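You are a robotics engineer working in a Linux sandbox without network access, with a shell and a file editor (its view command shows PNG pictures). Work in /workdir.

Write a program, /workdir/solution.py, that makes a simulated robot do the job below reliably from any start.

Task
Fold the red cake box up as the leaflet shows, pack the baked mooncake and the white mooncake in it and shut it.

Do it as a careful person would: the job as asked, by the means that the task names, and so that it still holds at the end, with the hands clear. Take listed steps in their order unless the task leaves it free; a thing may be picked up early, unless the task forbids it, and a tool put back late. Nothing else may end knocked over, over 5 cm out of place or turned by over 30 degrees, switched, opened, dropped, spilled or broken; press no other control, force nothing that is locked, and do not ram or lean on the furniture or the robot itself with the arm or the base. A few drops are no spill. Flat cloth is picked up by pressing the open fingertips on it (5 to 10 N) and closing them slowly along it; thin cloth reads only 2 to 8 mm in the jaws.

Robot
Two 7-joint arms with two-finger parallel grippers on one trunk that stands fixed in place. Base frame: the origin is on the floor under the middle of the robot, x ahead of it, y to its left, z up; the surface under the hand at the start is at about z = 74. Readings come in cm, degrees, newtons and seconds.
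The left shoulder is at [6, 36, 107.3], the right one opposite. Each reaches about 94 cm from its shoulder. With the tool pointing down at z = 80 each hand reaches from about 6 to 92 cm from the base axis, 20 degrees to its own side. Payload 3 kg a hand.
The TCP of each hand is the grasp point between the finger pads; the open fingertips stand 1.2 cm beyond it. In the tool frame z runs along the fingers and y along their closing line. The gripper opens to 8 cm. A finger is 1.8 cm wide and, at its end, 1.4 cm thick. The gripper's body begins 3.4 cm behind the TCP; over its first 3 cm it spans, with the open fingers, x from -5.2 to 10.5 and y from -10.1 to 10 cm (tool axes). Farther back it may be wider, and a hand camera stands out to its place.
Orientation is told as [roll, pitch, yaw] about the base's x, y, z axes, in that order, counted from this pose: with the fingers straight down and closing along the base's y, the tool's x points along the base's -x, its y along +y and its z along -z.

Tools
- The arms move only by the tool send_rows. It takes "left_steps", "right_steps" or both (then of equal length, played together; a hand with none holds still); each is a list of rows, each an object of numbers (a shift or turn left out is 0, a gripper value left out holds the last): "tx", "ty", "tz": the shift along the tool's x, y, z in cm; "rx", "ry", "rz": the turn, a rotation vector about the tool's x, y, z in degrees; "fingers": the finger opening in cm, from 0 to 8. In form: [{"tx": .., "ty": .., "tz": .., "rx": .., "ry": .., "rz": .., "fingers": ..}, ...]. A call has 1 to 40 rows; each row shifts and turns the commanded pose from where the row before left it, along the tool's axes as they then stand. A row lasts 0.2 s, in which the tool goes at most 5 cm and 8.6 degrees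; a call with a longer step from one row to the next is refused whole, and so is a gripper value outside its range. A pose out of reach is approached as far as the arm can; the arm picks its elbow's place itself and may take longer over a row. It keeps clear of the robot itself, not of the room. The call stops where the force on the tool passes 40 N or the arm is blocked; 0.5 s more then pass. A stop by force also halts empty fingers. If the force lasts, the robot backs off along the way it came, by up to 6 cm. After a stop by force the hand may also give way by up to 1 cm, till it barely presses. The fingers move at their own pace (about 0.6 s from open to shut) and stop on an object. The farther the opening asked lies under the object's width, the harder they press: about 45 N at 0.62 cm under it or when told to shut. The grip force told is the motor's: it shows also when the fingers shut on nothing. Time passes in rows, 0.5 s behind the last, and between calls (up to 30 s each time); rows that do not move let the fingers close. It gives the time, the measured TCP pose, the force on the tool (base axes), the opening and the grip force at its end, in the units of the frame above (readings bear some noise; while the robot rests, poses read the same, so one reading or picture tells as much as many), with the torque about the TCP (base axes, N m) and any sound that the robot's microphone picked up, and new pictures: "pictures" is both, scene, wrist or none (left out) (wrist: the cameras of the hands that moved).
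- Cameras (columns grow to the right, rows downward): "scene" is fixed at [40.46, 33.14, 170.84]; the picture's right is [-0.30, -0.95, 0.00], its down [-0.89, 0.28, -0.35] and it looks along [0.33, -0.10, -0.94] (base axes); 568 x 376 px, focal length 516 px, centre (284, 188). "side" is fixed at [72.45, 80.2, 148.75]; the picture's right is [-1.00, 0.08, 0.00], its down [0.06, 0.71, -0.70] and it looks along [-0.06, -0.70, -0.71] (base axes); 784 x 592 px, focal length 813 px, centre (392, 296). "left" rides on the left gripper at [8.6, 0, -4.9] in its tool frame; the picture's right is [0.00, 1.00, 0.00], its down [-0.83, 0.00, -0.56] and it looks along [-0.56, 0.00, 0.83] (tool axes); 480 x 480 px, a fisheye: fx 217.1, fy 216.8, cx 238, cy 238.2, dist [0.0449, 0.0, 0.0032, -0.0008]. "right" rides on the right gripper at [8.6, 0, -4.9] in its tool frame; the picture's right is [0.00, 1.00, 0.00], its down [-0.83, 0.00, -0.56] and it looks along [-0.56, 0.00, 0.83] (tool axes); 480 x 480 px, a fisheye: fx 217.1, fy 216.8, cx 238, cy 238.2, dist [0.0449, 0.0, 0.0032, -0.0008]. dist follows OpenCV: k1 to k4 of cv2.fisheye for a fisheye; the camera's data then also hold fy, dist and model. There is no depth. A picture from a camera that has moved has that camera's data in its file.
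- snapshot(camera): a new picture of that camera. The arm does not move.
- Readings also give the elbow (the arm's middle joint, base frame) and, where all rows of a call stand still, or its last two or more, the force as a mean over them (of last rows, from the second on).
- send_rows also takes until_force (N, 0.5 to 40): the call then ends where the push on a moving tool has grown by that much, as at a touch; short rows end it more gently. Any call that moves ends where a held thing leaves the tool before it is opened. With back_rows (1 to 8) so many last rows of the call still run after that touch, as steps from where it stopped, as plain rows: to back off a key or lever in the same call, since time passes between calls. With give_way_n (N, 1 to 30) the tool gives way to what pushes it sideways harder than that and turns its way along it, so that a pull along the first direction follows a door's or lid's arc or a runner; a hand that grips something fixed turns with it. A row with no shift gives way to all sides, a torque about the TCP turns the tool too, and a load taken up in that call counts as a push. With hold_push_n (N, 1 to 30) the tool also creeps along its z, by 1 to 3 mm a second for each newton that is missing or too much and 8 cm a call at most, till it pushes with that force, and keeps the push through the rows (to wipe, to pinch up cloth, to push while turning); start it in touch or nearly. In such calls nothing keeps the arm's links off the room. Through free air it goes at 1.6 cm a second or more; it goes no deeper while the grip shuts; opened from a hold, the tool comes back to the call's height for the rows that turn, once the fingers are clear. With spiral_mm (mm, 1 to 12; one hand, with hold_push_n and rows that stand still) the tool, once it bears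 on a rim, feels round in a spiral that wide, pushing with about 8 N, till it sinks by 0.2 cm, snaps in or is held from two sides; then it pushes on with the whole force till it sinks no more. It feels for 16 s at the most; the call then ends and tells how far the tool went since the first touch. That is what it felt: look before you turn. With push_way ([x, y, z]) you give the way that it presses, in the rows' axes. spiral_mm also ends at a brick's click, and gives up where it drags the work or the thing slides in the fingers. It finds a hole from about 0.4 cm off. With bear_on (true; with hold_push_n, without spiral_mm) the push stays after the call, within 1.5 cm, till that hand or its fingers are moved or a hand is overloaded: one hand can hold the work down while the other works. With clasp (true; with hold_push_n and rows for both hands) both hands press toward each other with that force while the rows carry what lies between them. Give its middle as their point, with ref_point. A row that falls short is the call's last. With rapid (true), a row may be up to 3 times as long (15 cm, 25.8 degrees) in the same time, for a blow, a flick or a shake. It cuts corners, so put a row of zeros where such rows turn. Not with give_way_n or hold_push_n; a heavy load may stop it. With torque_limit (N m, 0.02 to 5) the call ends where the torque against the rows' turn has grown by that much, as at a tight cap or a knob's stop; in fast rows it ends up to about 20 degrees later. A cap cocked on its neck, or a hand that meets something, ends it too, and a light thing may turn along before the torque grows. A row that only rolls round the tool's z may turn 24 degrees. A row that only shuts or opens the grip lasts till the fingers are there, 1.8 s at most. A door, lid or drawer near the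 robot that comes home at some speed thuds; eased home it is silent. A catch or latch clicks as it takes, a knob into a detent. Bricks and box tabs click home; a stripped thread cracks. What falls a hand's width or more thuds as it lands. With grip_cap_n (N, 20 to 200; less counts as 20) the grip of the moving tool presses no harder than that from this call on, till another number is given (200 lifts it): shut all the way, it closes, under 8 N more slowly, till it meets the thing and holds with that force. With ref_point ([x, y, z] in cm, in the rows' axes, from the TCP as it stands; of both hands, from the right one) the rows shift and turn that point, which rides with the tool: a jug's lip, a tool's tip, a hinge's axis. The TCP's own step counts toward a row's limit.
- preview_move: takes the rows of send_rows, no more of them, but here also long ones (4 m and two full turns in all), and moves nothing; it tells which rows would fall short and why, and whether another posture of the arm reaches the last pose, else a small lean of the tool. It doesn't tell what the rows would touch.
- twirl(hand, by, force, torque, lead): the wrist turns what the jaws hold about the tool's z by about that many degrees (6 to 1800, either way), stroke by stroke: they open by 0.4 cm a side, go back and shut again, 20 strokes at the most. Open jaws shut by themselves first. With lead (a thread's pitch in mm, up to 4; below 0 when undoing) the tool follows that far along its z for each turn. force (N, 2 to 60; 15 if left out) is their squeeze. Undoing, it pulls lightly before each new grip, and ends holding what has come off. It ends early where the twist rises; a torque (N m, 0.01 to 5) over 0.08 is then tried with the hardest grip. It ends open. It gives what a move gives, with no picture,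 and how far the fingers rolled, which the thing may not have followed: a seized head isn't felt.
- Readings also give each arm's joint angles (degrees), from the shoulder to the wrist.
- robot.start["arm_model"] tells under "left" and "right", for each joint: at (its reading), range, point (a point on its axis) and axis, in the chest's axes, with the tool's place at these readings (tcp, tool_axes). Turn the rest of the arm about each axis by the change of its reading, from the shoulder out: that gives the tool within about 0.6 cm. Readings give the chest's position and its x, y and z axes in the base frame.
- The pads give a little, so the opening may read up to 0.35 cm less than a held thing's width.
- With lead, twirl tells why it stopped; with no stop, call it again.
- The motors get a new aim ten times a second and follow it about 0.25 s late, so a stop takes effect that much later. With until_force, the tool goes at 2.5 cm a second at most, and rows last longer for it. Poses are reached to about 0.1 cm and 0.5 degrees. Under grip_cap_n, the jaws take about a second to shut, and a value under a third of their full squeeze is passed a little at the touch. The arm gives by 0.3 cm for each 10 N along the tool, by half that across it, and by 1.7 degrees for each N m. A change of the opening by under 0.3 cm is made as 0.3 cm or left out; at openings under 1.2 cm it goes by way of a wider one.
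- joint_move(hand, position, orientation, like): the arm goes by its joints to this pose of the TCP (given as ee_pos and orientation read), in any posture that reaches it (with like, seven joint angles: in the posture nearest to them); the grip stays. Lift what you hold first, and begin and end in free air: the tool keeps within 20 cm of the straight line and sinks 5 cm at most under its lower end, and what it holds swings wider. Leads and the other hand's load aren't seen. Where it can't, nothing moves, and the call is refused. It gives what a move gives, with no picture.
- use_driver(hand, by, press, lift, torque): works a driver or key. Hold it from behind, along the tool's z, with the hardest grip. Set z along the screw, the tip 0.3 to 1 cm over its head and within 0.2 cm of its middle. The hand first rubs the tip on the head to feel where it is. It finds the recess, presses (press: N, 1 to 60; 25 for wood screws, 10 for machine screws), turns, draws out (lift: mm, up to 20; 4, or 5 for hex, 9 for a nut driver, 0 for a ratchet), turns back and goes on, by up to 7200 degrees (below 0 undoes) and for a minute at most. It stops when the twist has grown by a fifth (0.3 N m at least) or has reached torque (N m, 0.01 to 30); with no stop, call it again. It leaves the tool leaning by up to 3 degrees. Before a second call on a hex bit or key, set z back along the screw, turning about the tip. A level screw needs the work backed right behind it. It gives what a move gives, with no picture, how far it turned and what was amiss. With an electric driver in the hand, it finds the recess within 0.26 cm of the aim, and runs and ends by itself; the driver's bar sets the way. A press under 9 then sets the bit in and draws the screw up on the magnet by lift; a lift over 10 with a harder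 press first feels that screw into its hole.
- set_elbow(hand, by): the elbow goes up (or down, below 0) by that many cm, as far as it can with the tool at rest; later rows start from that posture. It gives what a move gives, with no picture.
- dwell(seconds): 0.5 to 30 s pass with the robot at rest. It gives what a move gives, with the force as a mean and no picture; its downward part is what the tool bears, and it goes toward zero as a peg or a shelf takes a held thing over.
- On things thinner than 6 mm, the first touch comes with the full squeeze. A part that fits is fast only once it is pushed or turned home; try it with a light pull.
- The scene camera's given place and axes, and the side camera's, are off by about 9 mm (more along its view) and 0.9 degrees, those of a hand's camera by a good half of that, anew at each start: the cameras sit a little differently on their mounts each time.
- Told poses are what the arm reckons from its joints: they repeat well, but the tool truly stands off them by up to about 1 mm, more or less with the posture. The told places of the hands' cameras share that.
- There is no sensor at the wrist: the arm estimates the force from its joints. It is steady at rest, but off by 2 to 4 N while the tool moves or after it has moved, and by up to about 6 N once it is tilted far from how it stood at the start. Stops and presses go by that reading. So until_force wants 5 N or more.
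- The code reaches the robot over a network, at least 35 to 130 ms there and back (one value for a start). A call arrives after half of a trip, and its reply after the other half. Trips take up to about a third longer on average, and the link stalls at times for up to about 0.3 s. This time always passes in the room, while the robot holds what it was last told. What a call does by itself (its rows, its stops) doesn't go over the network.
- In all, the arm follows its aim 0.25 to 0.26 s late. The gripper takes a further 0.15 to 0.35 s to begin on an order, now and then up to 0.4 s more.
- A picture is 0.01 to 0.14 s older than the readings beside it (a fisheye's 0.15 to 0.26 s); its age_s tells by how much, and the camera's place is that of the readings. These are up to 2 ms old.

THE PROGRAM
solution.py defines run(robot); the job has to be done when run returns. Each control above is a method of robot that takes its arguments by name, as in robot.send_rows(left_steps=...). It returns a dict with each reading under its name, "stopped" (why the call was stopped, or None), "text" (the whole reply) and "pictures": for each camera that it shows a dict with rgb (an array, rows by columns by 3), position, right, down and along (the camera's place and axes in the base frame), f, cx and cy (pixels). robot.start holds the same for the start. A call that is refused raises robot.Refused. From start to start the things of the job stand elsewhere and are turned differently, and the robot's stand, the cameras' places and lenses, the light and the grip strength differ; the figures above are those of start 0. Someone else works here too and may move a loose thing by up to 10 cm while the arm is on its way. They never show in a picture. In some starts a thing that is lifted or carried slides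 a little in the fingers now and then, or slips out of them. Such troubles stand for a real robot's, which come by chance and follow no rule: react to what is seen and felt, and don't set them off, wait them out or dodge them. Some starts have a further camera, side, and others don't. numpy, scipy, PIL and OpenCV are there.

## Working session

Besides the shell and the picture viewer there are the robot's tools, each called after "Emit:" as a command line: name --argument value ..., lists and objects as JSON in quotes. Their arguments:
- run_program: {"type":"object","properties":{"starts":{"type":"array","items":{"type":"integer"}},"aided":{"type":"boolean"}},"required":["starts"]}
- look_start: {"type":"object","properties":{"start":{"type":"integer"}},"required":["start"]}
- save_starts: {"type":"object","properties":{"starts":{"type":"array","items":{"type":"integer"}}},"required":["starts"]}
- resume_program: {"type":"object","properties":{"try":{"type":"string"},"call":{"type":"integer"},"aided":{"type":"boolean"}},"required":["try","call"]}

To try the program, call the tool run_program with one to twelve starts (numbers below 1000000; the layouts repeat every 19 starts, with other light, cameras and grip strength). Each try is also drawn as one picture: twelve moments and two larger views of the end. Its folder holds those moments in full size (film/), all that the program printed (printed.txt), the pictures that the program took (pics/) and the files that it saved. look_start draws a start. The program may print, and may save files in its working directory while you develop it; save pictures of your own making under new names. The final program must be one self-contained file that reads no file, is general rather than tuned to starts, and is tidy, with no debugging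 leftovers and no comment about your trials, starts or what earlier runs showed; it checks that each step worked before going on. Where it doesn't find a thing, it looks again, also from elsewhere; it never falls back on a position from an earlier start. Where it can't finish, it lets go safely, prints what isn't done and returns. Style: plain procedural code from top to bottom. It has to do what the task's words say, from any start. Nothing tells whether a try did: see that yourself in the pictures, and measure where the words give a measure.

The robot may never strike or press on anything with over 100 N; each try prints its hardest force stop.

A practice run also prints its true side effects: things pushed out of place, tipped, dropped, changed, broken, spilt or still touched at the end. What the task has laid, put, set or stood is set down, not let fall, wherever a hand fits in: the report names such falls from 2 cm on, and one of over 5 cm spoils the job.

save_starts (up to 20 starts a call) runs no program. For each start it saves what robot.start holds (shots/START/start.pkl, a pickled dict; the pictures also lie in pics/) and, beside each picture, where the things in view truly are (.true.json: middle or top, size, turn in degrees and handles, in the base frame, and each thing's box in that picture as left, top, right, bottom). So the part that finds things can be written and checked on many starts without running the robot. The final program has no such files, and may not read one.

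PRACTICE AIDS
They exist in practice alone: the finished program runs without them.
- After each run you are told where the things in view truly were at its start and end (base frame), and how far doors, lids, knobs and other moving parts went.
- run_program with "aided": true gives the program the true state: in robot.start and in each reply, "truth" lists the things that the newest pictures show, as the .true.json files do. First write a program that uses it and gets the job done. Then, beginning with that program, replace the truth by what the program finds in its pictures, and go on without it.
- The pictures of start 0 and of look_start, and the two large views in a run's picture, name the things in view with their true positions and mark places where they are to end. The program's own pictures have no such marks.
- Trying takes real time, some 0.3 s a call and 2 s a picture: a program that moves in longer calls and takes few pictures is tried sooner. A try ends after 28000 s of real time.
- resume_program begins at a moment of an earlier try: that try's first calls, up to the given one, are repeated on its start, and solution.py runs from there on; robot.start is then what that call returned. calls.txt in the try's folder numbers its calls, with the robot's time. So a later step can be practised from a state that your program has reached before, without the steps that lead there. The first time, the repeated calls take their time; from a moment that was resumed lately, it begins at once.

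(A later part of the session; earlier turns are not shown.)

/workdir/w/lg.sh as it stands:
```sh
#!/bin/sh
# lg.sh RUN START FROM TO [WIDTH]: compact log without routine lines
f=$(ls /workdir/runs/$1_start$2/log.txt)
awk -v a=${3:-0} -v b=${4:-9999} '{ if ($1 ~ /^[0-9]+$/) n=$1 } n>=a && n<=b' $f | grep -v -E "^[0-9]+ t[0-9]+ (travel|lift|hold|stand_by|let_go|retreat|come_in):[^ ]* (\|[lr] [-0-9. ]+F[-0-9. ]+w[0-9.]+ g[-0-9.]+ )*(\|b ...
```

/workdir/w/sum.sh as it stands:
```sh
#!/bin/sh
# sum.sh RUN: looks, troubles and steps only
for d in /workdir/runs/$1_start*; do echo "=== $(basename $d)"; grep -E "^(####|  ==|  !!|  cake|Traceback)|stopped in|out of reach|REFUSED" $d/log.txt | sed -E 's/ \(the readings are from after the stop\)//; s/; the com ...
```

Emit:
run_program --starts '[0,12,3,10,16,15,9,1]' --aided true

```text
start 0: the program ran to its end; ended at 848 s after 375 calls; force stops 0; side effects: none; picture: runs/053_start0/film.png
truly, at the start (base frame, cm): red cake box middle [63.1, 10.4, 74.1], turned 142.0 degrees; baked mooncake middle [89.4, 37.1, 76.1], turned 36.0 degrees; red cake box inside top [63.0, 10.3, 74.3], turned 142.0 degrees; white mooncake middle [80.7, 34.6, 76.1], turned 36.0 degrees; red cake box lid middle [52.3, -3.5, 74.1], turned to -0.0 degrees (shut 90.0, open 0.0); red cake box lid flap middle [47.3, -9.9, 74.1], turned to 0.0 degrees (shut 90.0, open 0.0); red cake box right lid wing middle [44.2, 2.4, 74.1], turned to 0.0 degrees (shut 90.0, open 0.0); red cake box back wall middle [57.6, 3.2, 74.1], turned to -0.0 degrees (shut 90.0, open 0.0); red cake box left lid wing middle [60.0, -9.9, 74.1], turned to 0.0 degrees (shut 90.0, open 0.0); red cake box right back ear middle [48.9, 10.1, 74.1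], turned to 0.0 degrees (shut 90.0, open 0.0); red cake box left back ear middle [66.3, -3.5, 74.1], turned to 0.0 degrees (shut 90.0, open 0.0); red cake box right side middle [54.4, 17.2, 74.1], turned to 0.0 degrees (shut 90.0, open 0.0); red cake box left side middle [71.9, 3.6, 74.1], turned to 0.0 degrees (shut 90.0, open 0.0); red cake box right front ear middle [60.1, 24.5, 74.1], turned to -0.0 degrees (shut 90.0, open 0.0); red cake box front wall middle [68.7, 17.6, 74.1], turned to -0.0 degrees (shut 90.0, open 0.0); red cake box wall top middle [70.4, 19.7, 74.1], turned to -0.0 degrees (shut 90.0, open 0.0)
truly, at the end (base frame, cm): red cake box middle [52.7, 24.3, 74.2], turned 20.0 degrees; baked mooncake middle [89.4, 37.1, 76.1], turned 36.0 degrees; red cake box inside top [52.6, 24.5, 74.3], turned 20.0 degrees; white mooncake middle [80.7, 34.6, 76.1], turned 36.0 degrees; red cake box lid flap middle [44.2, 48.0, 75.8], turned to 44.3 degrees (shut 90.0, open 0.0); red cake box right lid wing middle [54.3, 43.9, 76.1], turned to 90.9 degrees (shut 90.0, open 0.0); red cake box left lid wing middle [39.0, 38.4, 76.1], turned to 91.1 degrees (shut 90.0, open 0.0); red cake box lid middle [46.7, 40.9, 74.4], turned to -0.5 degrees (shut 90.0, open 0.0); red cake box right back ear middle [56.0, 33.0, 76.5], turned to 74.5 degrees (shut 90.0, open 0.0); red cake box back wall middle [49.6, 32.9, 74.2], turned to 1.3 degrees (shut 90.0, open 0.0)
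truly, parts that move: red cake box lid turns from 90 (shut) to 0 (open) degrees: -0 at the start, -1.2 to 0.2 on the way, -0.5 at the end; red cake box lid flap turns from 90 (shut) to 0 (open) degrees: 0 at the start, 0 to 44.3 on the way, 44.3 at the end; red cake box right lid wing turns from 90 (shut) to 0 (open) degrees: 0 at the start, 0 to 172 on the way, 90.9 at the end; red cake box back wall turns from 90 (shut) to 0 (open) degrees: -0 at the start, -0 to 16.7 on the way, 1.3 at the end; red cake box left lid wing turns from 90 (shut) to 0 (open) degrees: 0 at the start, 0 to 172 on the way, 91.1 at the end; red cake box right back ear turns from 90 (shut) to 0 (open) degrees: 0 at the start, -18.2 to 75.1 on the way, 74.5 at the end; red cake box left back ear turns from 90 (shut) to 0 (open) degrees: 0 at the start, -16.6 to 73.6 on the way, 73 at the end; red cake box right side turns from 90 (shut) to 0 (open) degrees: 0 at the start, 0 to 143.2 on the way, 90.7 at the end
Not done: raising the back wall, packing the baked mooncake, packing the white mooncake, shutting the lid (a hand fell short).
troubles ['335:a hand fell short', '351:a hand fell short', '367:a hand fell short'] calls 375 clock 848

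start 12: the program ran to its end; ended at 817 s after 358 calls; force stops 0; side effects: none; picture: runs/053_start12/film.png
truly, at the start (base frame, cm): red cake box middle [54.3, 3.5, 74.1], turned -60.0 degrees; baked mooncake middle [80.3, 39.6, 76.1], turned 123.0 degrees; red cake box inside top [54.4, 3.6, 74.3], turned -60.0 degrees; white mooncake middle [82.4, 30.8, 76.1], turned 123.0 degrees; cake box leaflet middle [81.8, -6.6, 87.3], turned -137.0 degrees; red cake box right side middle [59.8, -6.1, 74.1], turned to 0.0 degrees (shut 90.0, open 0.0); red cake box right back ear middle [67.6, -1.6, 74.1], turned to 0.0 degrees (shut 90.0, open 0.0); red cake box right front ear middle [51.8, -10.7, 74.1], turned to -0.0 degrees (shut 90.0, open 0.0); red cake box right lid wing middle [74.8, 3.8, 74.1], turned to 0.0 degrees (shut 90.0, open 0.0); red cake box left lid wing middle [64.8, 21.1, 74.1], turned to 0.0 degrees (shut 90.0, open 0.0); red cake box back wall middle [62.1, 8.0, 74.1], turned to -0.0 degrees (shut 90.0, open 0.0); red cake box left back ear middle [56.6, 17.5, 74.1], turned to 0.0 degrees (shut 90.0, open 0.0); red cake box front wall middle [46.4, -1.1, 74.1], turned to -0.0 degrees (shut 90.0, open 0.0); red cake box lid middle [69.5, 12.3, 74.1], turned to -0.0 degrees (shut 90.0, open 0.0); cake board middle [81.3, 35.2, 74.4], turned -167.0 degrees; red cake box wall top middle [44.0, -2.4, 74.1], turned to -0.0 degrees (shut 90.0, open 0.0)
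truly, at the end (base frame, cm): red cake box middle [52.5, 24.5, 74.2], turned 21.0 degrees; baked mooncake middle [80.3, 39.6, 76.1], turned 123.0 degrees; red cake box inside top [52.4, 24.6, 74.3], turned 21.0 degrees; white mooncake middle [82.4, 30.8, 76.1], turned 123.0 degrees; red cake box lid flap middle [43.7, 48.0, 76.3], turned to 43.8 degrees (shut 90.0, open 0.0); red cake box right lid wing middle [54.0, 44.1, 76.4], turned to 87.0 degrees (shut 90.0, open 0.0); red cake box left lid wing middle [38.6, 38.3, 76.4], turned to 91.3 degrees (shut 90.0, open 0.0); red cake box lid middle [46.3, 41.0, 74.7], turned to -0.5 degrees (shut 90.0, open 0.0); red cake box right back ear middle [55.6, 33.3, 76.5], turned to 72.7 degrees (shut 90.0, open 0.0); red cake box back wall middle [49.3, 33.0, 74.3], turned to 2.9 degrees (shut 90.0, open 0.0)
truly, parts that move: red cake box right side turns from 90 (shut) to 0 (open) degrees: 0 at the start, 0 to 143.8 on the way, 90.8 at the end; red cake box right back ear turns from 90 (shut) to 0 (open) degrees: 0 at the start, -19.7 to 73.3 on the way, 72.7 at the end; red cake box right front ear turns from 90 (shut) to 0 (open) degrees: -0 at the start, -19.7 to 108.8 on the way, 89.6 at the end; red cake box right lid wing turns from 90 (shut) to 0 (open) degrees: 0 at the start, 0 to 161.1 on the way, 87 at the end; red cake box left lid wing turns from 90 (shut) to 0 (open) degrees: 0 at the start, 0 to 172 on the way, 91.3 at the end; red cake box back wall turns from 90 (shut) to 0 (open) degrees: -0 at the start, -0 to 18 on the way, 2.9 at the end; red cake box left back ear turns from 90 (shut) to 0 (open) degrees: 0 at the start, -17.3 to 74.8 on the way, 73.9 at the end; red cake box front wall turns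 from 90 (shut) to 0 (open) degrees: -0 at the start, -0.1 to 91.3 on the way, 89.4 at the end
Not done: raising the back wall, packing the baked mooncake, packing the white mooncake, shutting the lid (a hand fell short).
troubles ['318:a hand fell short', '334:a hand fell short', '350:a hand fell short'] calls 358 clock 817

start 3: the program ran to its end; ended at 799 s after 346 calls; force stops 1, the hardest at 40 N; side effects: none; picture: runs/053_start3/film.png
truly, at the start (base frame, cm): red cake box middle [59.9, 14.1, 74.1], turned 117.0 degrees; baked mooncake middle [85.0, 38.8, 76.1], turned 113.0 degrees; red cake box inside top [59.7, 14.0, 74.3], turned 117.0 degrees; white mooncake middle [85.5, 29.8, 76.1], turned 113.0 degrees; red cake box left lid wing middle [48.3, -2.9, 74.1], turned to 0.0 degrees (shut 90.0, open 0.0); red cake box left back ear middle [56.8, 0.2, 74.1], turned to 0.0 degrees (shut 90.0, open 0.0); red cake box lid middle [44.1, 6.2, 74.1], turned to -0.0 degrees (shut 90.0, open 0.0); red cake box lid flap middle [36.9, 2.6, 74.1], turned to 0.0 degrees (shut 90.0, open 0.0); red cake box back wall middle [51.8, 10.0, 74.1], turned to -0.0 degrees (shut 90.0, open 0.0); red cake box left side middle [64.8, 4.2, 74.1], turned to 0.0 degrees (shut 90.0, open 0.0); red cake box right lid wing middle [39.4, 15.0, 74.1], turned to 0.0 degrees (shut 90.0, open 0.0); red cake box right back ear middle [46.9, 19.9, 74.1], turned to 0.0 degrees (shut 90.0, open 0.0); red cake box left front ear middle [73.1, 8.3, 74.1], turned to -0.0 degrees (shut 90.0, open 0.0); red cake box right side middle [54.9, 24.0, 74.1], turned to 0.0 degrees (shut 90.0, open 0.0); red cake box front wall middle [68.0, 18.2, 74.1], turned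 to -0.0 degrees (shut 90.0, open 0.0); cake box leaflet middle [84.4, -1.9, 87.3], turned -137.0 degrees
truly, at the end (base frame, cm): red cake box middle [52.5, 24.6, 74.2], turned 20.0 degrees; baked mooncake middle [85.0, 38.8, 76.1], turned 113.0 degrees; red cake box inside top [52.5, 24.7, 74.3], turned 20.0 degrees; white mooncake middle [85.5, 29.8, 76.1], turned 113.0 degrees; red cake box lid flap middle [44.0, 48.1, 76.8], turned to 45.7 degrees (shut 90.0, open 0.0); red cake box right lid wing middle [54.2, 44.1, 76.7], turned to 89.4 degrees (shut 90.0, open 0.0); red cake box left lid wing middle [38.8, 38.5, 76.7], turned to 92.3 degrees (shut 90.0, open 0.0); red cake box lid middle [46.5, 41.1, 74.9], turned to -0.4 degrees (shut 90.0, open 0.0); red cake box right back ear middle [55.8, 33.3, 76.5], turned to 74.4 degrees (shut 90.0, open 0.0); red cake box back wall middle [49.4, 33.1, 74.3], turned to 4.0 degrees (shut 90.0, open 0.0)
truly, parts that move: red cake box left lid wing turns from 90 (shut) to 0 (open) degrees: 0 at the start, 0 to 172 on the way, 92.3 at the end; red cake box left back ear turns from 90 (shut) to 0 (open) degrees: 0 at the start, -12.8 to 75.1 on the way, 74.4 at the end; red cake box lid turns from 90 (shut) to 0 (open) degrees: -0 at the start, -1.4 to 0.1 on the way, -0.4 at the end; red cake box lid flap turns from 90 (shut) to 0 (open) degrees: 0 at the start, 0 to 45.7 on the way, 45.7 at the end; red cake box back wall turns from 90 (shut) to 0 (open) degrees: -0 at the start, -0 to 19.7 on the way, 4 at the end; red cake box left side turns from 90 (shut) to 0 (open) degrees: 0 at the start, 0 to 140.9 on the way, 88.9 at the end; red cake box right lid wing turns from 90 (shut) to 0 (open) degrees: 0 at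 the start, 0 to 171.1 on the way, 89.4 at the end; red cake box right back ear turns from 90 (shut) to 0 (open) degrees: 0 at the start, -21.1 to 75 on the way, 74.4 at the end
Not done: raising the back wall, packing the baked mooncake, packing the white mooncake, shutting the lid (a hand fell short).
troubles ['306:a hand fell short', '322:a hand fell short', '338:a hand fell short'] calls 346 clock 799

start 10: the program ran to its end; ended at 825 s after 349 calls; force stops 0; side effects: none; picture: runs/053_start10/film.png
truly, at the start (base frame, cm): red cake box middle [56.8, 13.7, 74.1], turned 107.0 degrees; baked mooncake middle [76.7, 36.6, 76.1], turned -84.0 degrees; red cake box inside top [56.6, 13.6, 74.3], turned 107.0 degrees; white mooncake middle [78.8, 45.3, 76.1], turned -84.0 degrees; red cake box left back ear middle [51.4, 0.5, 74.1], turned to 0.0 degrees (shut 90.0, open 0.0); red cake box left lid wing middle [42.6, -1.1, 74.1], turned to 0.0 degrees (shut 90.0, open 0.0); red cake box back wall middle [48.1, 11.0, 74.1], turned to -0.0 degrees (shut 90.0, open 0.0); red cake box lid middle [39.9, 8.5, 74.1], turned to -0.0 degrees (shut 90.0, open 0.0); red cake box left side middle [60.0, 3.1, 74.1], turned to 0.0 degrees (shut 90.0, open 0.0); red cake box lid flap middle [32.2, 6.1, 74.1], turned to 0.0 degrees (shut 90.0, open 0.0); red cake box right back ear middle [44.9, 21.6, 74.1], turned to 0.0 degrees (shut 90.0, open 0.0); red cake box right lid wing middle [36.7, 18.0, 74.1], turned to 0.0 degrees (shut 90.0, open 0.0); red cake box right side middle [53.6, 24.2, 74.1], turned to 0.0 degrees (shut 90.0, open 0.0); red cake box left front ear middle [68.9, 5.8, 74.1], turned to -0.0 degrees (shut 90.0, open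 0.0); cake box leaflet middle [77.0, -7.7, 87.3], turned -134.0 degrees; red cake box front wall middle [65.5, 16.3, 74.1], turned to -0.0 degrees (shut 90.0, open 0.0)
truly, at the end (base frame, cm): red cake box middle [52.7, 24.4, 74.2], turned 20.0 degrees; baked mooncake middle [76.7, 36.6, 76.1], turned -84.0 degrees; red cake box inside top [52.6, 24.5, 74.3], turned 20.0 degrees; white mooncake middle [78.8, 45.3, 76.1], turned -84.0 degrees; red cake box lid flap middle [44.1, 47.9, 76.7], turned to 44.3 degrees (shut 90.0, open 0.0); red cake box right lid wing middle [54.3, 43.9, 76.6], turned to 88.8 degrees (shut 90.0, open 0.0); red cake box left lid wing middle [38.9, 38.3, 76.6], turned to 91.9 degrees (shut 90.0, open 0.0); red cake box lid middle [46.6, 40.9, 74.8], turned to -0.5 degrees (shut 90.0, open 0.0); red cake box right back ear middle [55.9, 33.0, 76.5], turned to 74.7 degrees (shut 90.0, open 0.0); red cake box back wall middle [49.6, 32.9, 74.3], turned to 3.9 degrees (shut 90.0, open 0.0)
truly, parts that move: red cake box left back ear turns from 90 (shut) to 0 (open) degrees: 0 at the start, -17.7 to 73.9 on the way, 73.3 at the end; red cake box left lid wing turns from 90 (shut) to 0 (open) degrees: 0 at the start, 0 to 172 on the way, 91.9 at the end; red cake box back wall turns from 90 (shut) to 0 (open) degrees: -0 at the start, -0 to 19.8 on the way, 3.9 at the end; red cake box lid turns from 90 (shut) to 0 (open) degrees: -0 at the start, -1.5 to 0.1 on the way, -0.5 at the end; red cake box left side turns from 90 (shut) to 0 (open) degrees: 0 at the start, 0 to 143 on the way, 88.8 at the end; red cake box lid flap turns from 90 (shut) to 0 (open) degrees: 0 at the start, 0 to 44.3 on the way, 44.3 at the end; red cake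 box right back ear turns from 90 (shut) to 0 (open) degrees: 0 at the start, -20.6 to 75.2 on the way, 74.7 at the end; red cake box right lid wing turns from 90 (shut) to 0 (open) degrees: 0 at the start, 0 to 167.9 on the way, 88.8 at the end
Not done: raising the back wall, packing the baked mooncake, packing the white mooncake, shutting the lid (a hand fell short).
troubles ['309:a hand fell short', '325:a hand fell short', '341:a hand fell short'] calls 349 clock 825

start 16: the program ran to its end; ended at 957 s after 402 calls; force stops 1, the hardest at 40 N; side effects: none; picture: runs/053_start16/film.png
truly, at the start (base frame, cm): red cake box middle [48.0, 9.9, 74.1], turned -62.0 degrees; baked mooncake middle [85.1, 31.7, 76.1], turned -70.0 degrees; red cake box inside top [48.1, 10.0, 74.3], turned -62.0 degrees; white mooncake middle [85.2, 40.7, 76.1], turned -70.0 degrees; red cake box left back ear middle [50.8, 23.9, 74.1], turned to 0.0 degrees (shut 90.0, open 0.0); red cake box right front ear middle [44.9, -4.2, 74.1], turned to -0.0 degrees (shut 90.0, open 0.0); red cake box right side middle [53.1, 0.1, 74.1], turned to 0.0 degrees (shut 90.0, open 0.0); red cake box left lid wing middle [59.2, 27.0, 74.1], turned to 0.0 degrees (shut 90.0, open 0.0); red cake box left side middle [42.8, 19.7, 74.1], turned to -0.0 degrees (shut 90.0, open 0.0); red cake box right back ear middle [61.1, 4.3, 74.1], turned to 0.0 degrees (shut 90.0, open 0.0); red cake box front wall middle [39.9, 5.7, 74.1], turned to -0.0 degrees (shut 90.0, open 0.0); red cake box wall top middle [37.5, 4.4, 74.1], turned to -0.0 degrees (shut 90.0, open 0.0); red cake box inner wall middle [35.1, 3.2, 74.1], turned to 0.0 degrees (shut 90.0, open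 0.0); red cake box left front ear middle [34.7, 15.4, 74.1], turned to -0.0 degrees (shut 90.0, open 0.0); red cake box back wall middle [56.0, 14.1, 74.1], turned to -0.0 degrees (shut 90.0, open 0.0); cake box leaflet middle [80.9, -1.6, 87.3], turned -136.0 degrees
truly, at the end (base frame, cm): red cake box middle [52.1, 24.1, 74.2], turned 20.0 degrees; baked mooncake middle [85.1, 31.7, 76.1], turned -70.0 degrees; red cake box inside top [52.0, 24.2, 74.3], turned 20.0 degrees; white mooncake middle [85.2, 40.7, 76.1], turned -70.0 degrees; red cake box lid flap middle [43.4, 47.6, 76.2], turned to 45.1 degrees (shut 90.0, open 0.0); red cake box right lid wing middle [53.6, 43.7, 76.3], turned to 89.7 degrees (shut 90.0, open 0.0); red cake box left lid wing middle [38.3, 38.0, 76.3], turned to 92.6 degrees (shut 90.0, open 0.0); red cake box lid middle [46.0, 40.6, 74.6], turned to -0.4 degrees (shut 90.0, open 0.0); red cake box right back ear middle [55.3, 32.7, 76.5], turned to 75.6 degrees (shut 90.0, open 0.0); red cake box back wall middle [48.9, 32.6, 74.2], turned to 2.3 degrees (shut 90.0, open 0.0)
truly, parts that move: red cake box left back ear turns from 90 (shut) to 0 (open) degrees: 0 at the start, -19.7 to 75.2 on the way, 74.5 at the end; red cake box right front ear turns from 90 (shut) to 0 (open) degrees: -0 at the start, -14.9 to 108.7 on the way, 89.6 at the end; red cake box right side turns from 90 (shut) to 0 (open) degrees: 0 at the start, 0 to 142 on the way, 90.5 at the end; red cake box left lid wing turns from 90 (shut) to 0 (open) degrees: 0 at the start, -0.1 to 172 on the way, 92.6 at the end; red cake box left side turns from 90 (shut) to 0 (open) degrees: -0 at the start, -0 to 143.7 on the way, 88.8 at the end; red cake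 box right back ear turns from 90 (shut) to 0 (open) degrees: 0 at the start, -14.9 to 76.1 on the way, 75.6 at the end; red cake box front wall turns from 90 (shut) to 0 (open) degrees: -0 at the start, -0.1 to 91.3 on the way, 89.4 at the end; red cake box wall top turns from 90 (shut) to 0 (open) degrees: -0 at the start, -0.2 to 98.4 on the way, 83 at the end
Not done: raising the back wall, packing the baked mooncake, packing the white mooncake, shutting the lid (a hand fell short).
troubles ['95:a hand fell short', '189:the inner wall has not come down', '262:stopped in row 14 (right hand): the force on the tool passed', '362:a hand fell short', '378:a hand fell short', '394:a hand fell short'] calls 402 clock 957

start 15: the program ran to its end; ended at 966 s after 419 calls; force stops 0; side effects: none; picture: runs/053_start15/film.png
truly, at the start (base frame, cm): red cake box middle [57.4, -13.9, 74.1], turned -103.0 degrees; baked mooncake middle [92.6, -15.5, 76.1], turned 94.0 degrees; red cake box inside top [57.6, -14.0, 74.3], turned -103.0 degrees; white mooncake middle [90.1, -24.1, 76.1], turned 94.0 degrees; red cake box left front ear middle [51.0, -1.0, 74.1], turned to -0.0 degrees (shut 90.0, open 0.0); red cake box left side middle [60.0, -3.2, 74.1], turned to 0.0 degrees (shut 90.0, open 0.0); red cake box left back ear middle [68.8, -5.3, 74.1], turned to 0.0 degrees (shut 90.0, open 0.0); red cake box front wall middle [48.6, -11.8, 74.1], turned to -0.0 degrees (shut 90.0, open 0.0); red cake box wall top middle [45.9, -11.2, 74.1], turned to -0.0 degrees (shut 90.0, open 0.0); red cake box inner wall middle [43.3, -10.6, 74.1], turned to 0.0 degrees (shut 90.0, open 0.0); cake box leaflet middle [68.4, -42.2, 87.3], turned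 179.0 degrees; red cake box right front ear middle [45.9, -22.5, 74.1], turned to -0.0 degrees (shut 90.0, open 0.0); red cake box right side middle [54.9, -24.7, 74.1], turned to 0.0 degrees (shut 90.0, open 0.0); red cake box back wall middle [66.3, -16.1, 74.1], turned to -0.0 degrees (shut 90.0, open 0.0); red cake box left lid wing middle [77.2, -8.4, 74.1], turned to 0.0 degrees (shut 90.0, open 0.0); red cake box right back ear middle [63.6, -26.8, 74.1], turned to 0.0 degrees (shut 90.0, open 0.0)
truly, at the end (base frame, cm): red cake box middle [53.0, -5.0, 74.1], turned -1.0 degrees; baked mooncake middle [50.1, -5.1, 75.6], turned 74.0 degrees; red cake box inside top [53.0, -4.8, 74.3], turned -1.0 degrees; white mooncake middle [57.0, -5.0, 75.6], turned 82.0 degrees; cake box leaflet middle [68.4, -42.3, 87.3], turned 179.0 degrees; red cake box wall top middle [52.9, -11.3, 79.0], turned to 81.5 degrees (shut 90.0, open 0.0); red cake box left front ear middle [47.2, -11.3, 76.6], turned to 89.6 degrees (shut 90.0, open 0.0)
truly, parts that move: red cake box left front ear turns from 90 (shut) to 0 (open) degrees: -0 at the start, -19.9 to 108.9 on the way, 89.6 at the end; red cake box left side turns from 90 (shut) to 0 (open) degrees: 0 at the start, 0 to 143.8 on the way, 89.2 at the end; red cake box left back ear turns from 90 (shut) to 0 (open) degrees: 0 at the start, -19.8 to 91.5 on the way, 89.5 at the end; red cake box front wall turns from 90 (shut) to 0 (open) degrees: -0 at the start, -0 to 91.3 on the way, 89.5 at the end; red cake box wall top turns from 90 (shut) to 0 (open) degrees: -0 at the start, -0 to 98.3 on the way, 81.5 at the end; red cake box inner wall turns from 90 (shut) to 0 (open) degrees: 0 at the start, 0 to 107.5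 on the way, 97.6 at the end; red cake box right front ear turns from 90 (shut) to 0 (open) degrees: -0 at the start, -23.7 to 117.2 on the way, 89.6 at the end; red cake box right side turns from 90 (shut) to 0 (open) degrees: 0 at the start, 0 to 145.3 on the way, 90.5 at the end
The box is folded, packed and shut.
troubles None calls 419 clock 966

start 9: the program ran to its end; ended at 885 s after 392 calls; force stops 0; side effects: none; picture: runs/053_start9/film.png
truly, at the start (base frame, cm): red cake box middle [60.4, 0.0, 74.1], turned 105.0 degrees; baked mooncake middle [86.7, -4.7, 76.1], turned 81.0 degrees; red cake box inside top [60.2, -0.1, 74.3], turned 105.0 degrees; white mooncake middle [82.3, -12.6, 76.1], turned 81.0 degrees; cake box leaflet middle [61.2, -39.7, 87.3], turned -174.0 degrees; red cake box left back ear middle [54.6, -13.0, 74.1], turned to 0.0 degrees (shut 90.0, open 0.0); red cake box left lid wing middle [45.7, -14.3, 74.1], turned to 0.0 degrees (shut 90.0, open 0.0); red cake box left side middle [63.3, -10.7, 74.1], turned to 0.0 degrees (shut 90.0, open 0.0); red cake box right side middle [57.5, 10.7, 74.1], turned to 0.0 degrees (shut 90.0, open 0.0); red cake box right front ear middle [66.5, 13.0, 74.1], turned to -0.0 degrees (shut 90.0, open 0.0); red cake box right back ear middle [48.8, 8.3, 74.1], turned to 0.0 degrees (shut 90.0, open 0.0); red cake box left front ear middle [72.2, -8.3, 74.1], turned to -0.0 degrees (shut 90.0, open 0.0); red cake box back wall middle [51.6, -2.4, 74.1], turned to -0.0 degrees (shut 90.0, open 0.0); red cake box lid middle [43.4, -4.6, 74.1], turned to -0.0 degrees (shut 90.0, open 0.0); red cake box front wall middle [69.2, 2.3, 74.1], turned to -0.0 degrees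 (shut 90.0, open 0.0); red cake box wall top middle [71.8, 3.0, 74.1], turned to -0.0 degrees (shut 90.0, open 0.0)
truly, at the end (base frame, cm): red cake box middle [52.4, 4.9, 74.1], turned 0.0 degrees; baked mooncake middle [48.8, 5.2, 75.6], turned 60.0 degrees; red cake box inside top [52.4, 5.1, 74.3], turned 0.0 degrees; white mooncake middle [56.5, 5.2, 75.6], turned 64.0 degrees; cake box leaflet middle [61.2, -39.7, 87.3], turned -174.0 degrees; red cake box left back ear middle [46.4, 11.3, 76.6], turned to 89.4 degrees (shut 90.0, open 0.0); red cake box back wall middle [52.4, 11.7, 76.6], turned to 87.4 degrees (shut 90.0, open 0.0)
truly, parts that move: red cake box left back ear turns from 90 (shut) to 0 (open) degrees: 0 at the start, -23.1 to 90.6 on the way, 89.4 at the end; red cake box left lid wing turns from 90 (shut) to 0 (open) degrees: 0 at the start, 0 to 172 on the way, 91.6 at the end; red cake box left side turns from 90 (shut) to 0 (open) degrees: 0 at the start, 0 to 145.2 on the way, 89.8 at the end; red cake box right side turns from 90 (shut) to 0 (open) degrees: 0 at the start, 0 to 143.4 on the way, 90.6 at the end; red cake box right front ear turns from 90 (shut) to 0 (open) degrees: -0 at the start, -18.7 to 114.6 on the way, 89.6 at the end; red cake box right back ear turns from 90 (shut) to 0 (open) degrees: 0 at the start, -18.6 to 90.5 on the way, 89.5 at the end; red cake box left front ear turns from 90 (shut) to 0 (open) degrees: -0 at the start, -23.1 to 106.9 on the way, 89.6 at the end; red cake box back wall turns from 90 (shut) to 0 (open) degrees: -0 at the start, -0 to 90.5 on the way, 87.4 at the end
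The box is folded, packed and shut.
troubles None calls 392 clock 885

start 1: the program ran to its end; ended at 969 s after 428 calls; force stops 0; side effects: none; picture: runs/053_start1/film.png
truly, at the start (base frame, cm): red cake box middle [54.7, -5.1, 74.1], turned 52.0 degrees; baked mooncake middle [89.3, -16.1, 76.1], turned -21.0 degrees; red cake box inside top [54.6, -5.0, 74.3], turned 52.0 degrees; white mooncake middle [82.5, -10.1, 76.1], turned -21.0 degrees; red cake box left front ear middle [55.3, -19.5, 74.1], turned to -0.0 degrees (shut 90.0, open 0.0); cake box leaflet middle [70.7, -37.2, 87.3], turned 175.0 degrees; red cake box left side middle [47.9, -13.8, 74.1], turned to -0.0 degrees (shut 90.0, open 0.0); red cake box right back ear middle [54.4, 9.2, 74.1], turned to 0.0 degrees (shut 90.0, open 0.0); red cake box right lid wing middle [46.7, 13.8, 74.1], turned to 0.0 degrees (shut 90.0, open 0.0); red cake box right side middle [61.5, 3.6, 74.1], turned to 0.0 degrees (shut 90.0, open 0.0); red cake box left back ear middle [40.8, -8.3, 74.1], turned to 0.0 degrees (shut 90.0, open 0.0); red cake box front wall middle [61.9, -10.7, 74.1], turned to -0.0 degrees (shut 90.0, open 0.0); red cake box wall top middle [64.1, -12.4, 74.1], turned to -0.0 degrees (shut 90.0, open 0.0); red cake box inner wall middle [66.2, -14.0, 74.1], turned to -0.0 degrees (shut 90.0, open 0.0); red cake box back wall middle [47.6, 0.5, 74.1], turned to -0.0 degrees (shut 90.0, open 0.0); red cake box right front ear middle [68.8, -2.0, 74.1], turned to -0.0 degrees (shut 90.0, open 0.0)
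truly, at the end (base frame, cm): red cake box middle [52.7, 4.7, 74.1], turned 0.0 degrees; baked mooncake middle [49.3, 4.8, 75.6], turned -40.0 degrees; red cake box inside top [52.7, 4.9, 74.3], turned 0.0 degrees; white mooncake middle [56.7, 4.9, 75.6], turned -40.0 degrees; cake box leaflet middle [70.7, -37.2, 87.3], turned 175.0 degrees; red cake box left back ear middle [46.8, 11.1, 76.6], turned to 89.6 degrees (shut 90.0, open 0.0)
truly, parts that move: red cake box left front ear turns from 90 (shut) to 0 (open) degrees: -0 at the start, -23.5 to 107.4 on the way, 89.6 at the end; red cake box left side turns from 90 (shut) to 0 (open) degrees: -0 at the start, -0 to 145.3 on the way, 89.2 at the end; red cake box right back ear turns from 90 (shut) to 0 (open) degrees: 0 at the start, -18.6 to 90.9 on the way, 89.6 at the end; red cake box right lid wing turns from 90 (shut) to 0 (open) degrees: 0 at the start, 0 to 172 on the way, 91.2 at the end; red cake box right side turns from 90 (shut) to 0 (open) degrees: 0 at the start, 0 to 143.3 on the way, 89.2 at the end; red cake box left back ear turns from 90 (shut) to 0 (open) degrees: 0 at the start, -23.5 to 90.9 on the way, 89.6 at the end; red cake box front wall turns from 90 (shut) to 0 (open) degrees: -0 at the start, -0.1 to 91.3 on the way, 89.4 at the end; red cake box wall top turns from 90 (shut) to 0 (open) degrees: -0 at the start, -0 to 98 on the way, 82.2 at the end
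The box is folded, packed and shut.
troubles None calls 428 clock 969
```

```bash
cd /workdir; sh w/lg.sh 053 0 325 336 300; echo; sh w/sum.sh 053 200 | grep -E "^===|!!|stopped in|out of reach|REFUSED|Traceback" | grep -v -E "roll:9[0-9][0-9]<roll_front" | cut -c1-190 | awk '/^===/{n=0} {if(n++<7)print}'
```

```text
329 t771 travel:503  right hand out of reach, row 19 (row 19: the arm is stretched; short by 3.2 cm and 2.0 degrees)
     joints ('left', [-23, -30, 14, 156, 9, 54, -61], [41.7, 41.5, 102.0]) ('right', [46, 55, 7, 32, -6, 94, -83], [57.8, 21.3, 109.2])
331 REFUSED joint_move it found no way there; nothing moved
332 t776 travel:503  right hand out of reach, row 3 (row 3: the arm is stretched; short by 1.1 cm and 1.0 degrees)
     joints ('left', [-23, -30, 14, 156, 9, 54, -61], [41.7, 41.5, 102.0]) ('right', [48, 62, 2, 28, -2, 89, -85], [58.3, 23.4, 102.0])
334 REFUSED joint_move it found no way there; nothing moved
335 t777 travel:503  right hand out of reach, row 2 (row 2: the arm is stretched; short by 0.5 cm and 0.0 degrees)
     joints ('left', [-23, -30, 14, 156, 9, 54, -61], [41.7, 41.5, 102.0]) ('right', [48, 62, 2, 29, -2, 89, -85], [58.2, 23.4, 101.9])
  !! TROUBLE a hand fell short
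  == look cpu 0.0 err -0.08 0.03 yaw -0.2 at 52.6 24.3 -70  | true fw=90 iw=98 lbe=73 lf=44 lfe=90 llw=91 ls=89 rbe=74 rfe=90 rlw=91 rs=91 wt=80 | share 0.81

=== 053_start0
329 t771 travel:503<overlook<look  right hand out of reach, row 19 (row 19: the arm is stretched; short by 3.2 cm and 2.0 degrees)
331 REFUSED joint_move it found no way there; nothing moved
332 t776 travel:503<overlook<look  right hand out of reach, row 3 (row 3: the arm is stretched; short by 1.1 cm and 1.0 degrees)
334 REFUSED joint_move it found no way there; nothing moved
335 t777 travel:503<overlook<look  right hand out of reach, row 2 (row 2: the arm is stretched; short by 0.5 cm and 0.0 degrees)
  !! TROUBLE a hand fell short
=== 053_start1
385 t876 pinch:1133<pick<pack  stopped in row 3 (right hand): the held thing left the tool
=== 053_start10
303 t745 travel:503<overlook<look  right hand out of reach, row 19 (row 19: the arm is stretched; short by 3.2 cm and 2.0 degrees)
305 REFUSED joint_move it found no way there; nothing moved
306 t750 travel:503<overlook<look  right hand out of reach, row 3 (row 3: the arm is stretched; short by 1.2 cm and 1.0 degrees)
308 REFUSED joint_move it found no way there; nothing moved
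309 t752 travel:503<overlook<look  right hand out of reach, row 2 (row 2: the arm is stretched; short by 0.6 cm and 0.0 degrees)
  !! TROUBLE a hand fell short
=== 053_start12
312 t741 travel:503<overlook<look  right hand out of reach, row 19 (row 19: the arm is stretched; short by 3.6 cm and 2.0 degrees)
314 REFUSED joint_move it found no way there; nothing moved
315 t745 travel:503<overlook<look  right hand out of reach, row 3 (row 3: the arm is stretched; short by 1.4 cm and 1.0 degrees)
317 REFUSED joint_move it found no way there; nothing moved
318 t747 travel:503<overlook<look  right hand out of reach, row 2 (row 2: the arm is stretched; short by 0.6 cm and 0.0 degrees)
  !! TROUBLE a hand fell short
=== 053_start15
361 t834 set_down:1198<pack  stopped in row 4 (right hand): the held thing left the tool
=== 053_start16
93 t219 travel:503<hold<fold_ears  right hand out of reach, row 22 (row 22: the arm would meet the other arm; short by 1.8 cm and 5.0 degrees)
94 t220 travel:503<hold<fold_ears  right hand out of reach, row 2 (row 2: the arm would meet the other arm; short by 0.9 cm and 2.0 degrees)
95 t221 travel:503<hold<fold_ears  right hand out of reach, row 2 (row 2: the arm would meet the other arm; short by 0.9 cm and 3.0 degrees)
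  !! TROUBLE a hand fell short
  !! TROUBLE the inner wall has not come down
262 t651 overfold:878<fold_pair<fold_wings |box 40.4 10.3 y-136 t4 llw=47 stopped in row 14 (right hand): the force on the tool passed its limit at 40 N
=== 053_start3
175 t422 roll_front:1011 iw=98 wt=83 heard: click, click / stopped in row 6 (left hand): the force on the tool passed its limit at 40 N
300 t722 travel:503<overlook<look  right hand out of reach, row 19 (row 19: the arm is stretched; short by 3.3 cm and 2.0 degrees)
302 REFUSED joint_move it found no way there; nothing moved
303 t726 travel:503<overlook<look  right hand out of reach, row 3 (row 3: the arm is stretched; short by 1.1 cm and 1.0 degrees)
305 REFUSED joint_move it found no way there; nothing moved
306 t728 travel:503<overlook<look  right hand out of reach, row 2 (row 2: the arm is stretched; short by 0.6 cm and 0.0 degrees)
=== 053_start9
330 t752 pinch:1133<pick<pack  stopped in row 5 (right hand): the held thing left the tool
349 t789 pinch:1133<pick<pack  stopped in row 3 (right hand): the held thing left the tool
```

```bash
cd /workdir; for s in 12 10 16; do echo "== $s"; awk '/STEP 4/{f=1} /STEP 5/{f=0} f' runs/053_start$s/log.txt | grep -E "overfold:|== look|!!" | sed -E 's/look cpu [0-9.]+ //; s/<fold_pair<fold_wings//; s/ w[0-9.]+ g[0-9.]+//g; s/\| true.*(llw=[-0-9]+).*(rlw=[-0-9]+).*/true \1 \2/' | cut -c1-170 | tail -9 | grep -v "== err"; done; sh w/lg.sh 053 16 86 97 250; sh w/lg.sh 053 16 175 192 200; sh w/lg.sh 053 16 255 262 200
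```

```text
== 12
242 t572 overfold:878 |l -19.02 -8.12 2.99 F 0 -5 2 |r -18.23 5.24 1.70 F 9 -0 21 llw=125 
243 t576 overfold:879 |l -19.02 -6.37 2.00 F 2 -9 15 |r -18.23 5.24 1.70 F 8 -0 20 llw=172 
244 t579 overfold:880 |l -19.01 -10.78 3.07 F 1 2 1 |r -18.23 5.24 1.70 F 9 -0 21 llw=91 
255 t602 overfold:878 |l -18.06 -4.95 1.53 F 4 -3 27 |r -19.02 8.04 3.08 F 1 3 0 rlw=128 
256 t607 overfold:879 |l -18.06 -4.95 1.53 F 4 -3 27 |r -19.06 6.63 2.25 F 0 4 2 rlw=161 
257 t610 overfold:880 |l -18.07 -4.95 1.54 F 4 -3 26 |r -18.98 10.98 3.46 F 1 0 0 rlw=87 
== 10
233 t570 overfold:878 |l -18.82 -7.93 2.95 F -1 -3 2 |r -17.91 5.41 1.74 F 10 -1 24 |box 40.3 10.6 y-138 t4 llw=128 
234 t573 overfold:879 |l -18.80 -6.16 2.05 F 3 -9 17 |r -17.91 5.41 1.74 F 9 -1 24 llw=172 
235 t577 overfold:880 |l -18.80 -10.64 3.08 F -1 2 0 |r -17.93 5.40 1.74 F 10 -1 24 llw=92 
246 t601 overfold:878 |l -17.94 -4.89 1.58 F 1 -4 28 |r -18.80 8.11 3.07 F 3 2 -0 rlw=126 
247 t605 overfold:879 |l -17.94 -4.89 1.58 F 1 -4 28 |r -18.87 6.45 2.13 F 0 2 3 rlw=168 
248 t609 overfold:880 |l -17.95 -4.88 1.58 F 1 -4 28 |r -18.77 10.83 3.25 F 0 -3 0 rlw=89 
== 16
  !! TROUBLE stopped in row 14 (right hand): the force on the tool passed its limit at 40 N (the readings are from after the stop); the commanded pose is now the measured
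286 t706 overfold:878 |l -18.81 -8.09 2.82 F 1 -4 1 |r -18.08 5.21 1.75 F 4 -0 22 llw=130 
287 t710 overfold:879 |l -18.78 -6.54 2.05 F 1 -12 10 |r -18.03 5.21 1.73 F 4 -0 20 |box 40.5 10.3 y-136 t2 llw=172 
288 t714 overfold:880 |l -18.75 -10.89 2.94 F -0 0 -1 |r -18.04 5.22 1.73 F 4 -0 20 llw=93 
299 t736 overfold:878 |l -17.86 -4.94 1.60 F 5 -4 25 |r -18.86 8.15 3.13 F -2 2 1 rlw=122 
300 t740 overfold:879 |l -17.86 -4.94 1.60 F 5 -4 24 |r -18.87 6.23 2.07 F 0 3 4 rlw=171 
301 t744 overfold:880 |l -17.86 -4.94 1.60 F 5 -4 24 |r -18.85 10.77 3.24 F 0 -1 -0 rlw=90 
  == look cpu 2.5 err 0.04 -0.05 yaw -0.6 at 52.9 20.8 -135 side+1=78 side-1=78 | true lbe=-6 lfe=-6 ls=76 rbe=-3 rfe=-2 rs=74 | share 0.85
#### STEP 2 folding the ears in after call 89
93 t219 travel:503 |l -9.11 14.28 8.79 F 1 -1 1 w0.00 g17.1  right hand out of reach, row 22 (row 22: the arm would meet the other arm; short by 1.8 cm and 5.0 degrees)
     joints ('left', [27, 43, -16, 92, 28, 58, -139], [69.5, 17.4, 82.8]) ('right', [58, -5, -8, 128, -5, 36, -166], [42.8, 8.7, 109.2])
94 t220 travel:503 |l -9.10 14.29 8.78 F 1 -1 1 w0.00 g17.2  right hand out of reach, row 2 (row 2: the arm would meet the other arm; short by 0.9 cm and 2.0 degrees)
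     joints ('left', [27, 43, -16, 92, 28, 58, -139], [69.5, 17.4, 82.8]) ('right', [58, -5, -8, 128, -5, 36, -166], [42.8, 8.7, 109.2])
95 t221 travel:503 |l -9.10 14.29 8.79 F 1 -1 1 w0.00 g16.9  right hand out of reach, row 2 (row 2: the arm would meet the other arm; short by 0.9 cm and 3.0 degrees)
     joints ('left', [27, 43, -16, 92, 28, 58, -139], [69.5, 17.4, 82.8]) ('right', [58, -5, -8, 128, -5, 36, -166], [42.8, 8.7, 109.2])
  !! TROUBLE a hand fell short
176 t446 roll:979<roll_front |l 14.27 -3.90 6.17 F 4 1 0 w5.46 g0.0 |r -4.39 9.51 3.09 F -2 1 6 w0.29 g22.2 |box 52.8 24.7 y133 t1 fw=59 iw=6 rfe=79 rs=75 wt=8 
177 t448 roll:980<roll_front |l 14.21 -3.94 6.15 F 5 1 -2 w5.46 g0.0 |r -4.36 8.62 3.22 F -1 -0 5 w0.29 g22.0 |box 52.7 24.7 y133 t1 fw=61 iw=5 lfe=76 rfe=89 rs=91 wt=6 
178 t452 roll:981<roll_front |l 7.20 -3.77 6.07 F 6 1 2 w5.43 g0.1 |r -4.25 8.62 3.25 F -3 -0 5 w0.36 g22.2 |box 53.3 24.3 y130 t0 fw=91 iw=12 lfe=107 ls=70 rfe=108 wt=43 
179 t453 roll:982<roll_front |l 6.50 -3.78 5.40 F 8 -2 5 w5.46 g0.0 |r -4.25 8.63 3.24 F -3 2 5 w0.36 g22.1 lfe=117 ls=79 wt=65 
180 t455 let_go:555 |l 6.51 -3.80 5.37 F 6 -0 6 w5.51 g0.0 |r -4.15 8.59 3.24 F 2 1 -2 w3.56 g0.0 |box 53.3 24.2 y130 t0 rfe=105 wt=66 
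181 t457 let_go:556 |l 6.51 -3.80 5.37 F 6 -1 5 w5.51 g0.1 |r -5.65 8.49 7.45 F 2 1 -3 w3.56 g0.1 iw=11 rfe=101 
182 t458 roll:984<roll_front |l 6.49 -3.80 5.37 F 6 -1 6 w5.51 g0.1 |r -13.67 7.81 13.49 F 1 0 1 w3.56 g0.0 rfe=96 rs=90 wt=67 
183 t460 roll:986<roll_front |l 5.88 -3.81 4.97 F 0 2 5 w4.42 g0.9 |r -14.15 7.96 13.45 F 0 -1 0 w3.56 g0.0 |box 53.2 24.5 y130 t0 fw=90 iw=9 lfe=104 ls=91 rfe=92 rs=89 wt=89 stopped in row 6 (left ha
     joints ('left', [138, -30, -137, 151, 15, -9, -156], [52.3, 31.4, 79.0]) ('right', [18, 39, 23, 96, 7, 50, -102], [56.2, 8.5, 87.4])
184 t461 roll:988<roll_front |l 6.40 -3.78 5.39 F 2 -0 0 w5.38 g0.3 |r -13.69 7.80 13.47 F 1 -0 -1 w3.56 g0.0 |box 53.3 24.2 y130 t0 fw=89 iw=7 lfe=94 ls=87 rfe=90 wt=78 
185 t464 roll:986<roll_front |l 5.82 -3.76 3.75 F -2 -0 4 w4.50 g1.7 |r -13.91 7.86 13.48 F 0 -1 -0 w3.56 g0.0 |box 53.2 24.4 y130 t0 fw=91 iw=30 lfe=92 ls=90 rfe=91 rs=90 wt=98 
186 t466 roll:992<roll_front |l 5.61 -3.86 3.24 F -0 -1 5 w3.64 g0.8 |r -14.17 8.07 13.47 F 2 -1 -1 w3.56 g0.1 |box 52.9 24.7 y131 t0 iw=47 lfe=90 rfe=90 
187 t468 roll:992<roll_front |l 5.39 -3.95 2.48 F -2 2 3 w2.68 g1.0 |r -14.45 8.68 13.47 F 1 -2 -1 w3.56 g0.0 |box 52.6 25.2 y133 t0 iw=56 
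188 t469 roll:992<roll_front |l 5.68 -3.90 2.43 F -1 3 5 w2.31 g12.8 |r -14.30 9.09 13.47 F 1 -0 -1 w3.56 g0.0 |box 52.7 25.3 y134 t0 fw=89 iw=64 wt=95 
189 t471 roll_front:1008 |l 5.90 -4.00 2.42 F 1 1 7 w1.77 g15.7 |r -14.28 9.33 13.47 F 2 0 -0 w3.56 g0.1 |box 52.6 25.4 y135 t0 iw=89 ls=89 rs=88 wt=78 
  !! TROUBLE the inner wall has not come down
190 t474 retreat:564 |l 6.24 -4.00 2.14 F 0 0 0 w4.24 g0.1 |r -14.01 9.31 13.46 F 3 -1 0 w3.56 g0.1 |box 52.8 25.2 y135 t0 iw=101 
256 t637 hold:539 |r -17.97 5.12 1.76 F 5 -1 14 w3.98 g0.0 |box 40.0 10.5 y-136 t3  
259 t642 travel:503 |l -18.70 -14.76 10.08 F -0 -1 -1 w2.47 g0.1 |r -17.97 5.20 1.73 F 5 -1 22 w3.98 g0.1 |box 40.0 10.6 y-136 t3  
262 t651 overfold:878 |l -18.67 -11.10 3.01 F 1 -4 -0 w2.47 g0.5 |r -18.04 4.90 1.93 F 2 -0 5 w4.00 g0.5 |box 40.4 10.3 y-136 t4 llw=47 stopped in row 14 (right hand): the force on the tool passed its
     joints ('left', [28, 20, -21, 149, 122, 32, -156], [46.1, 31.3, 77.0]) ('right', [26, 66, 26, 69, -4, 50, -93], [56.8, 19.3, 75.9])
  !! TROUBLE stopped in row 14 (right hand): the force on the tool passed its limit at 40 N
```

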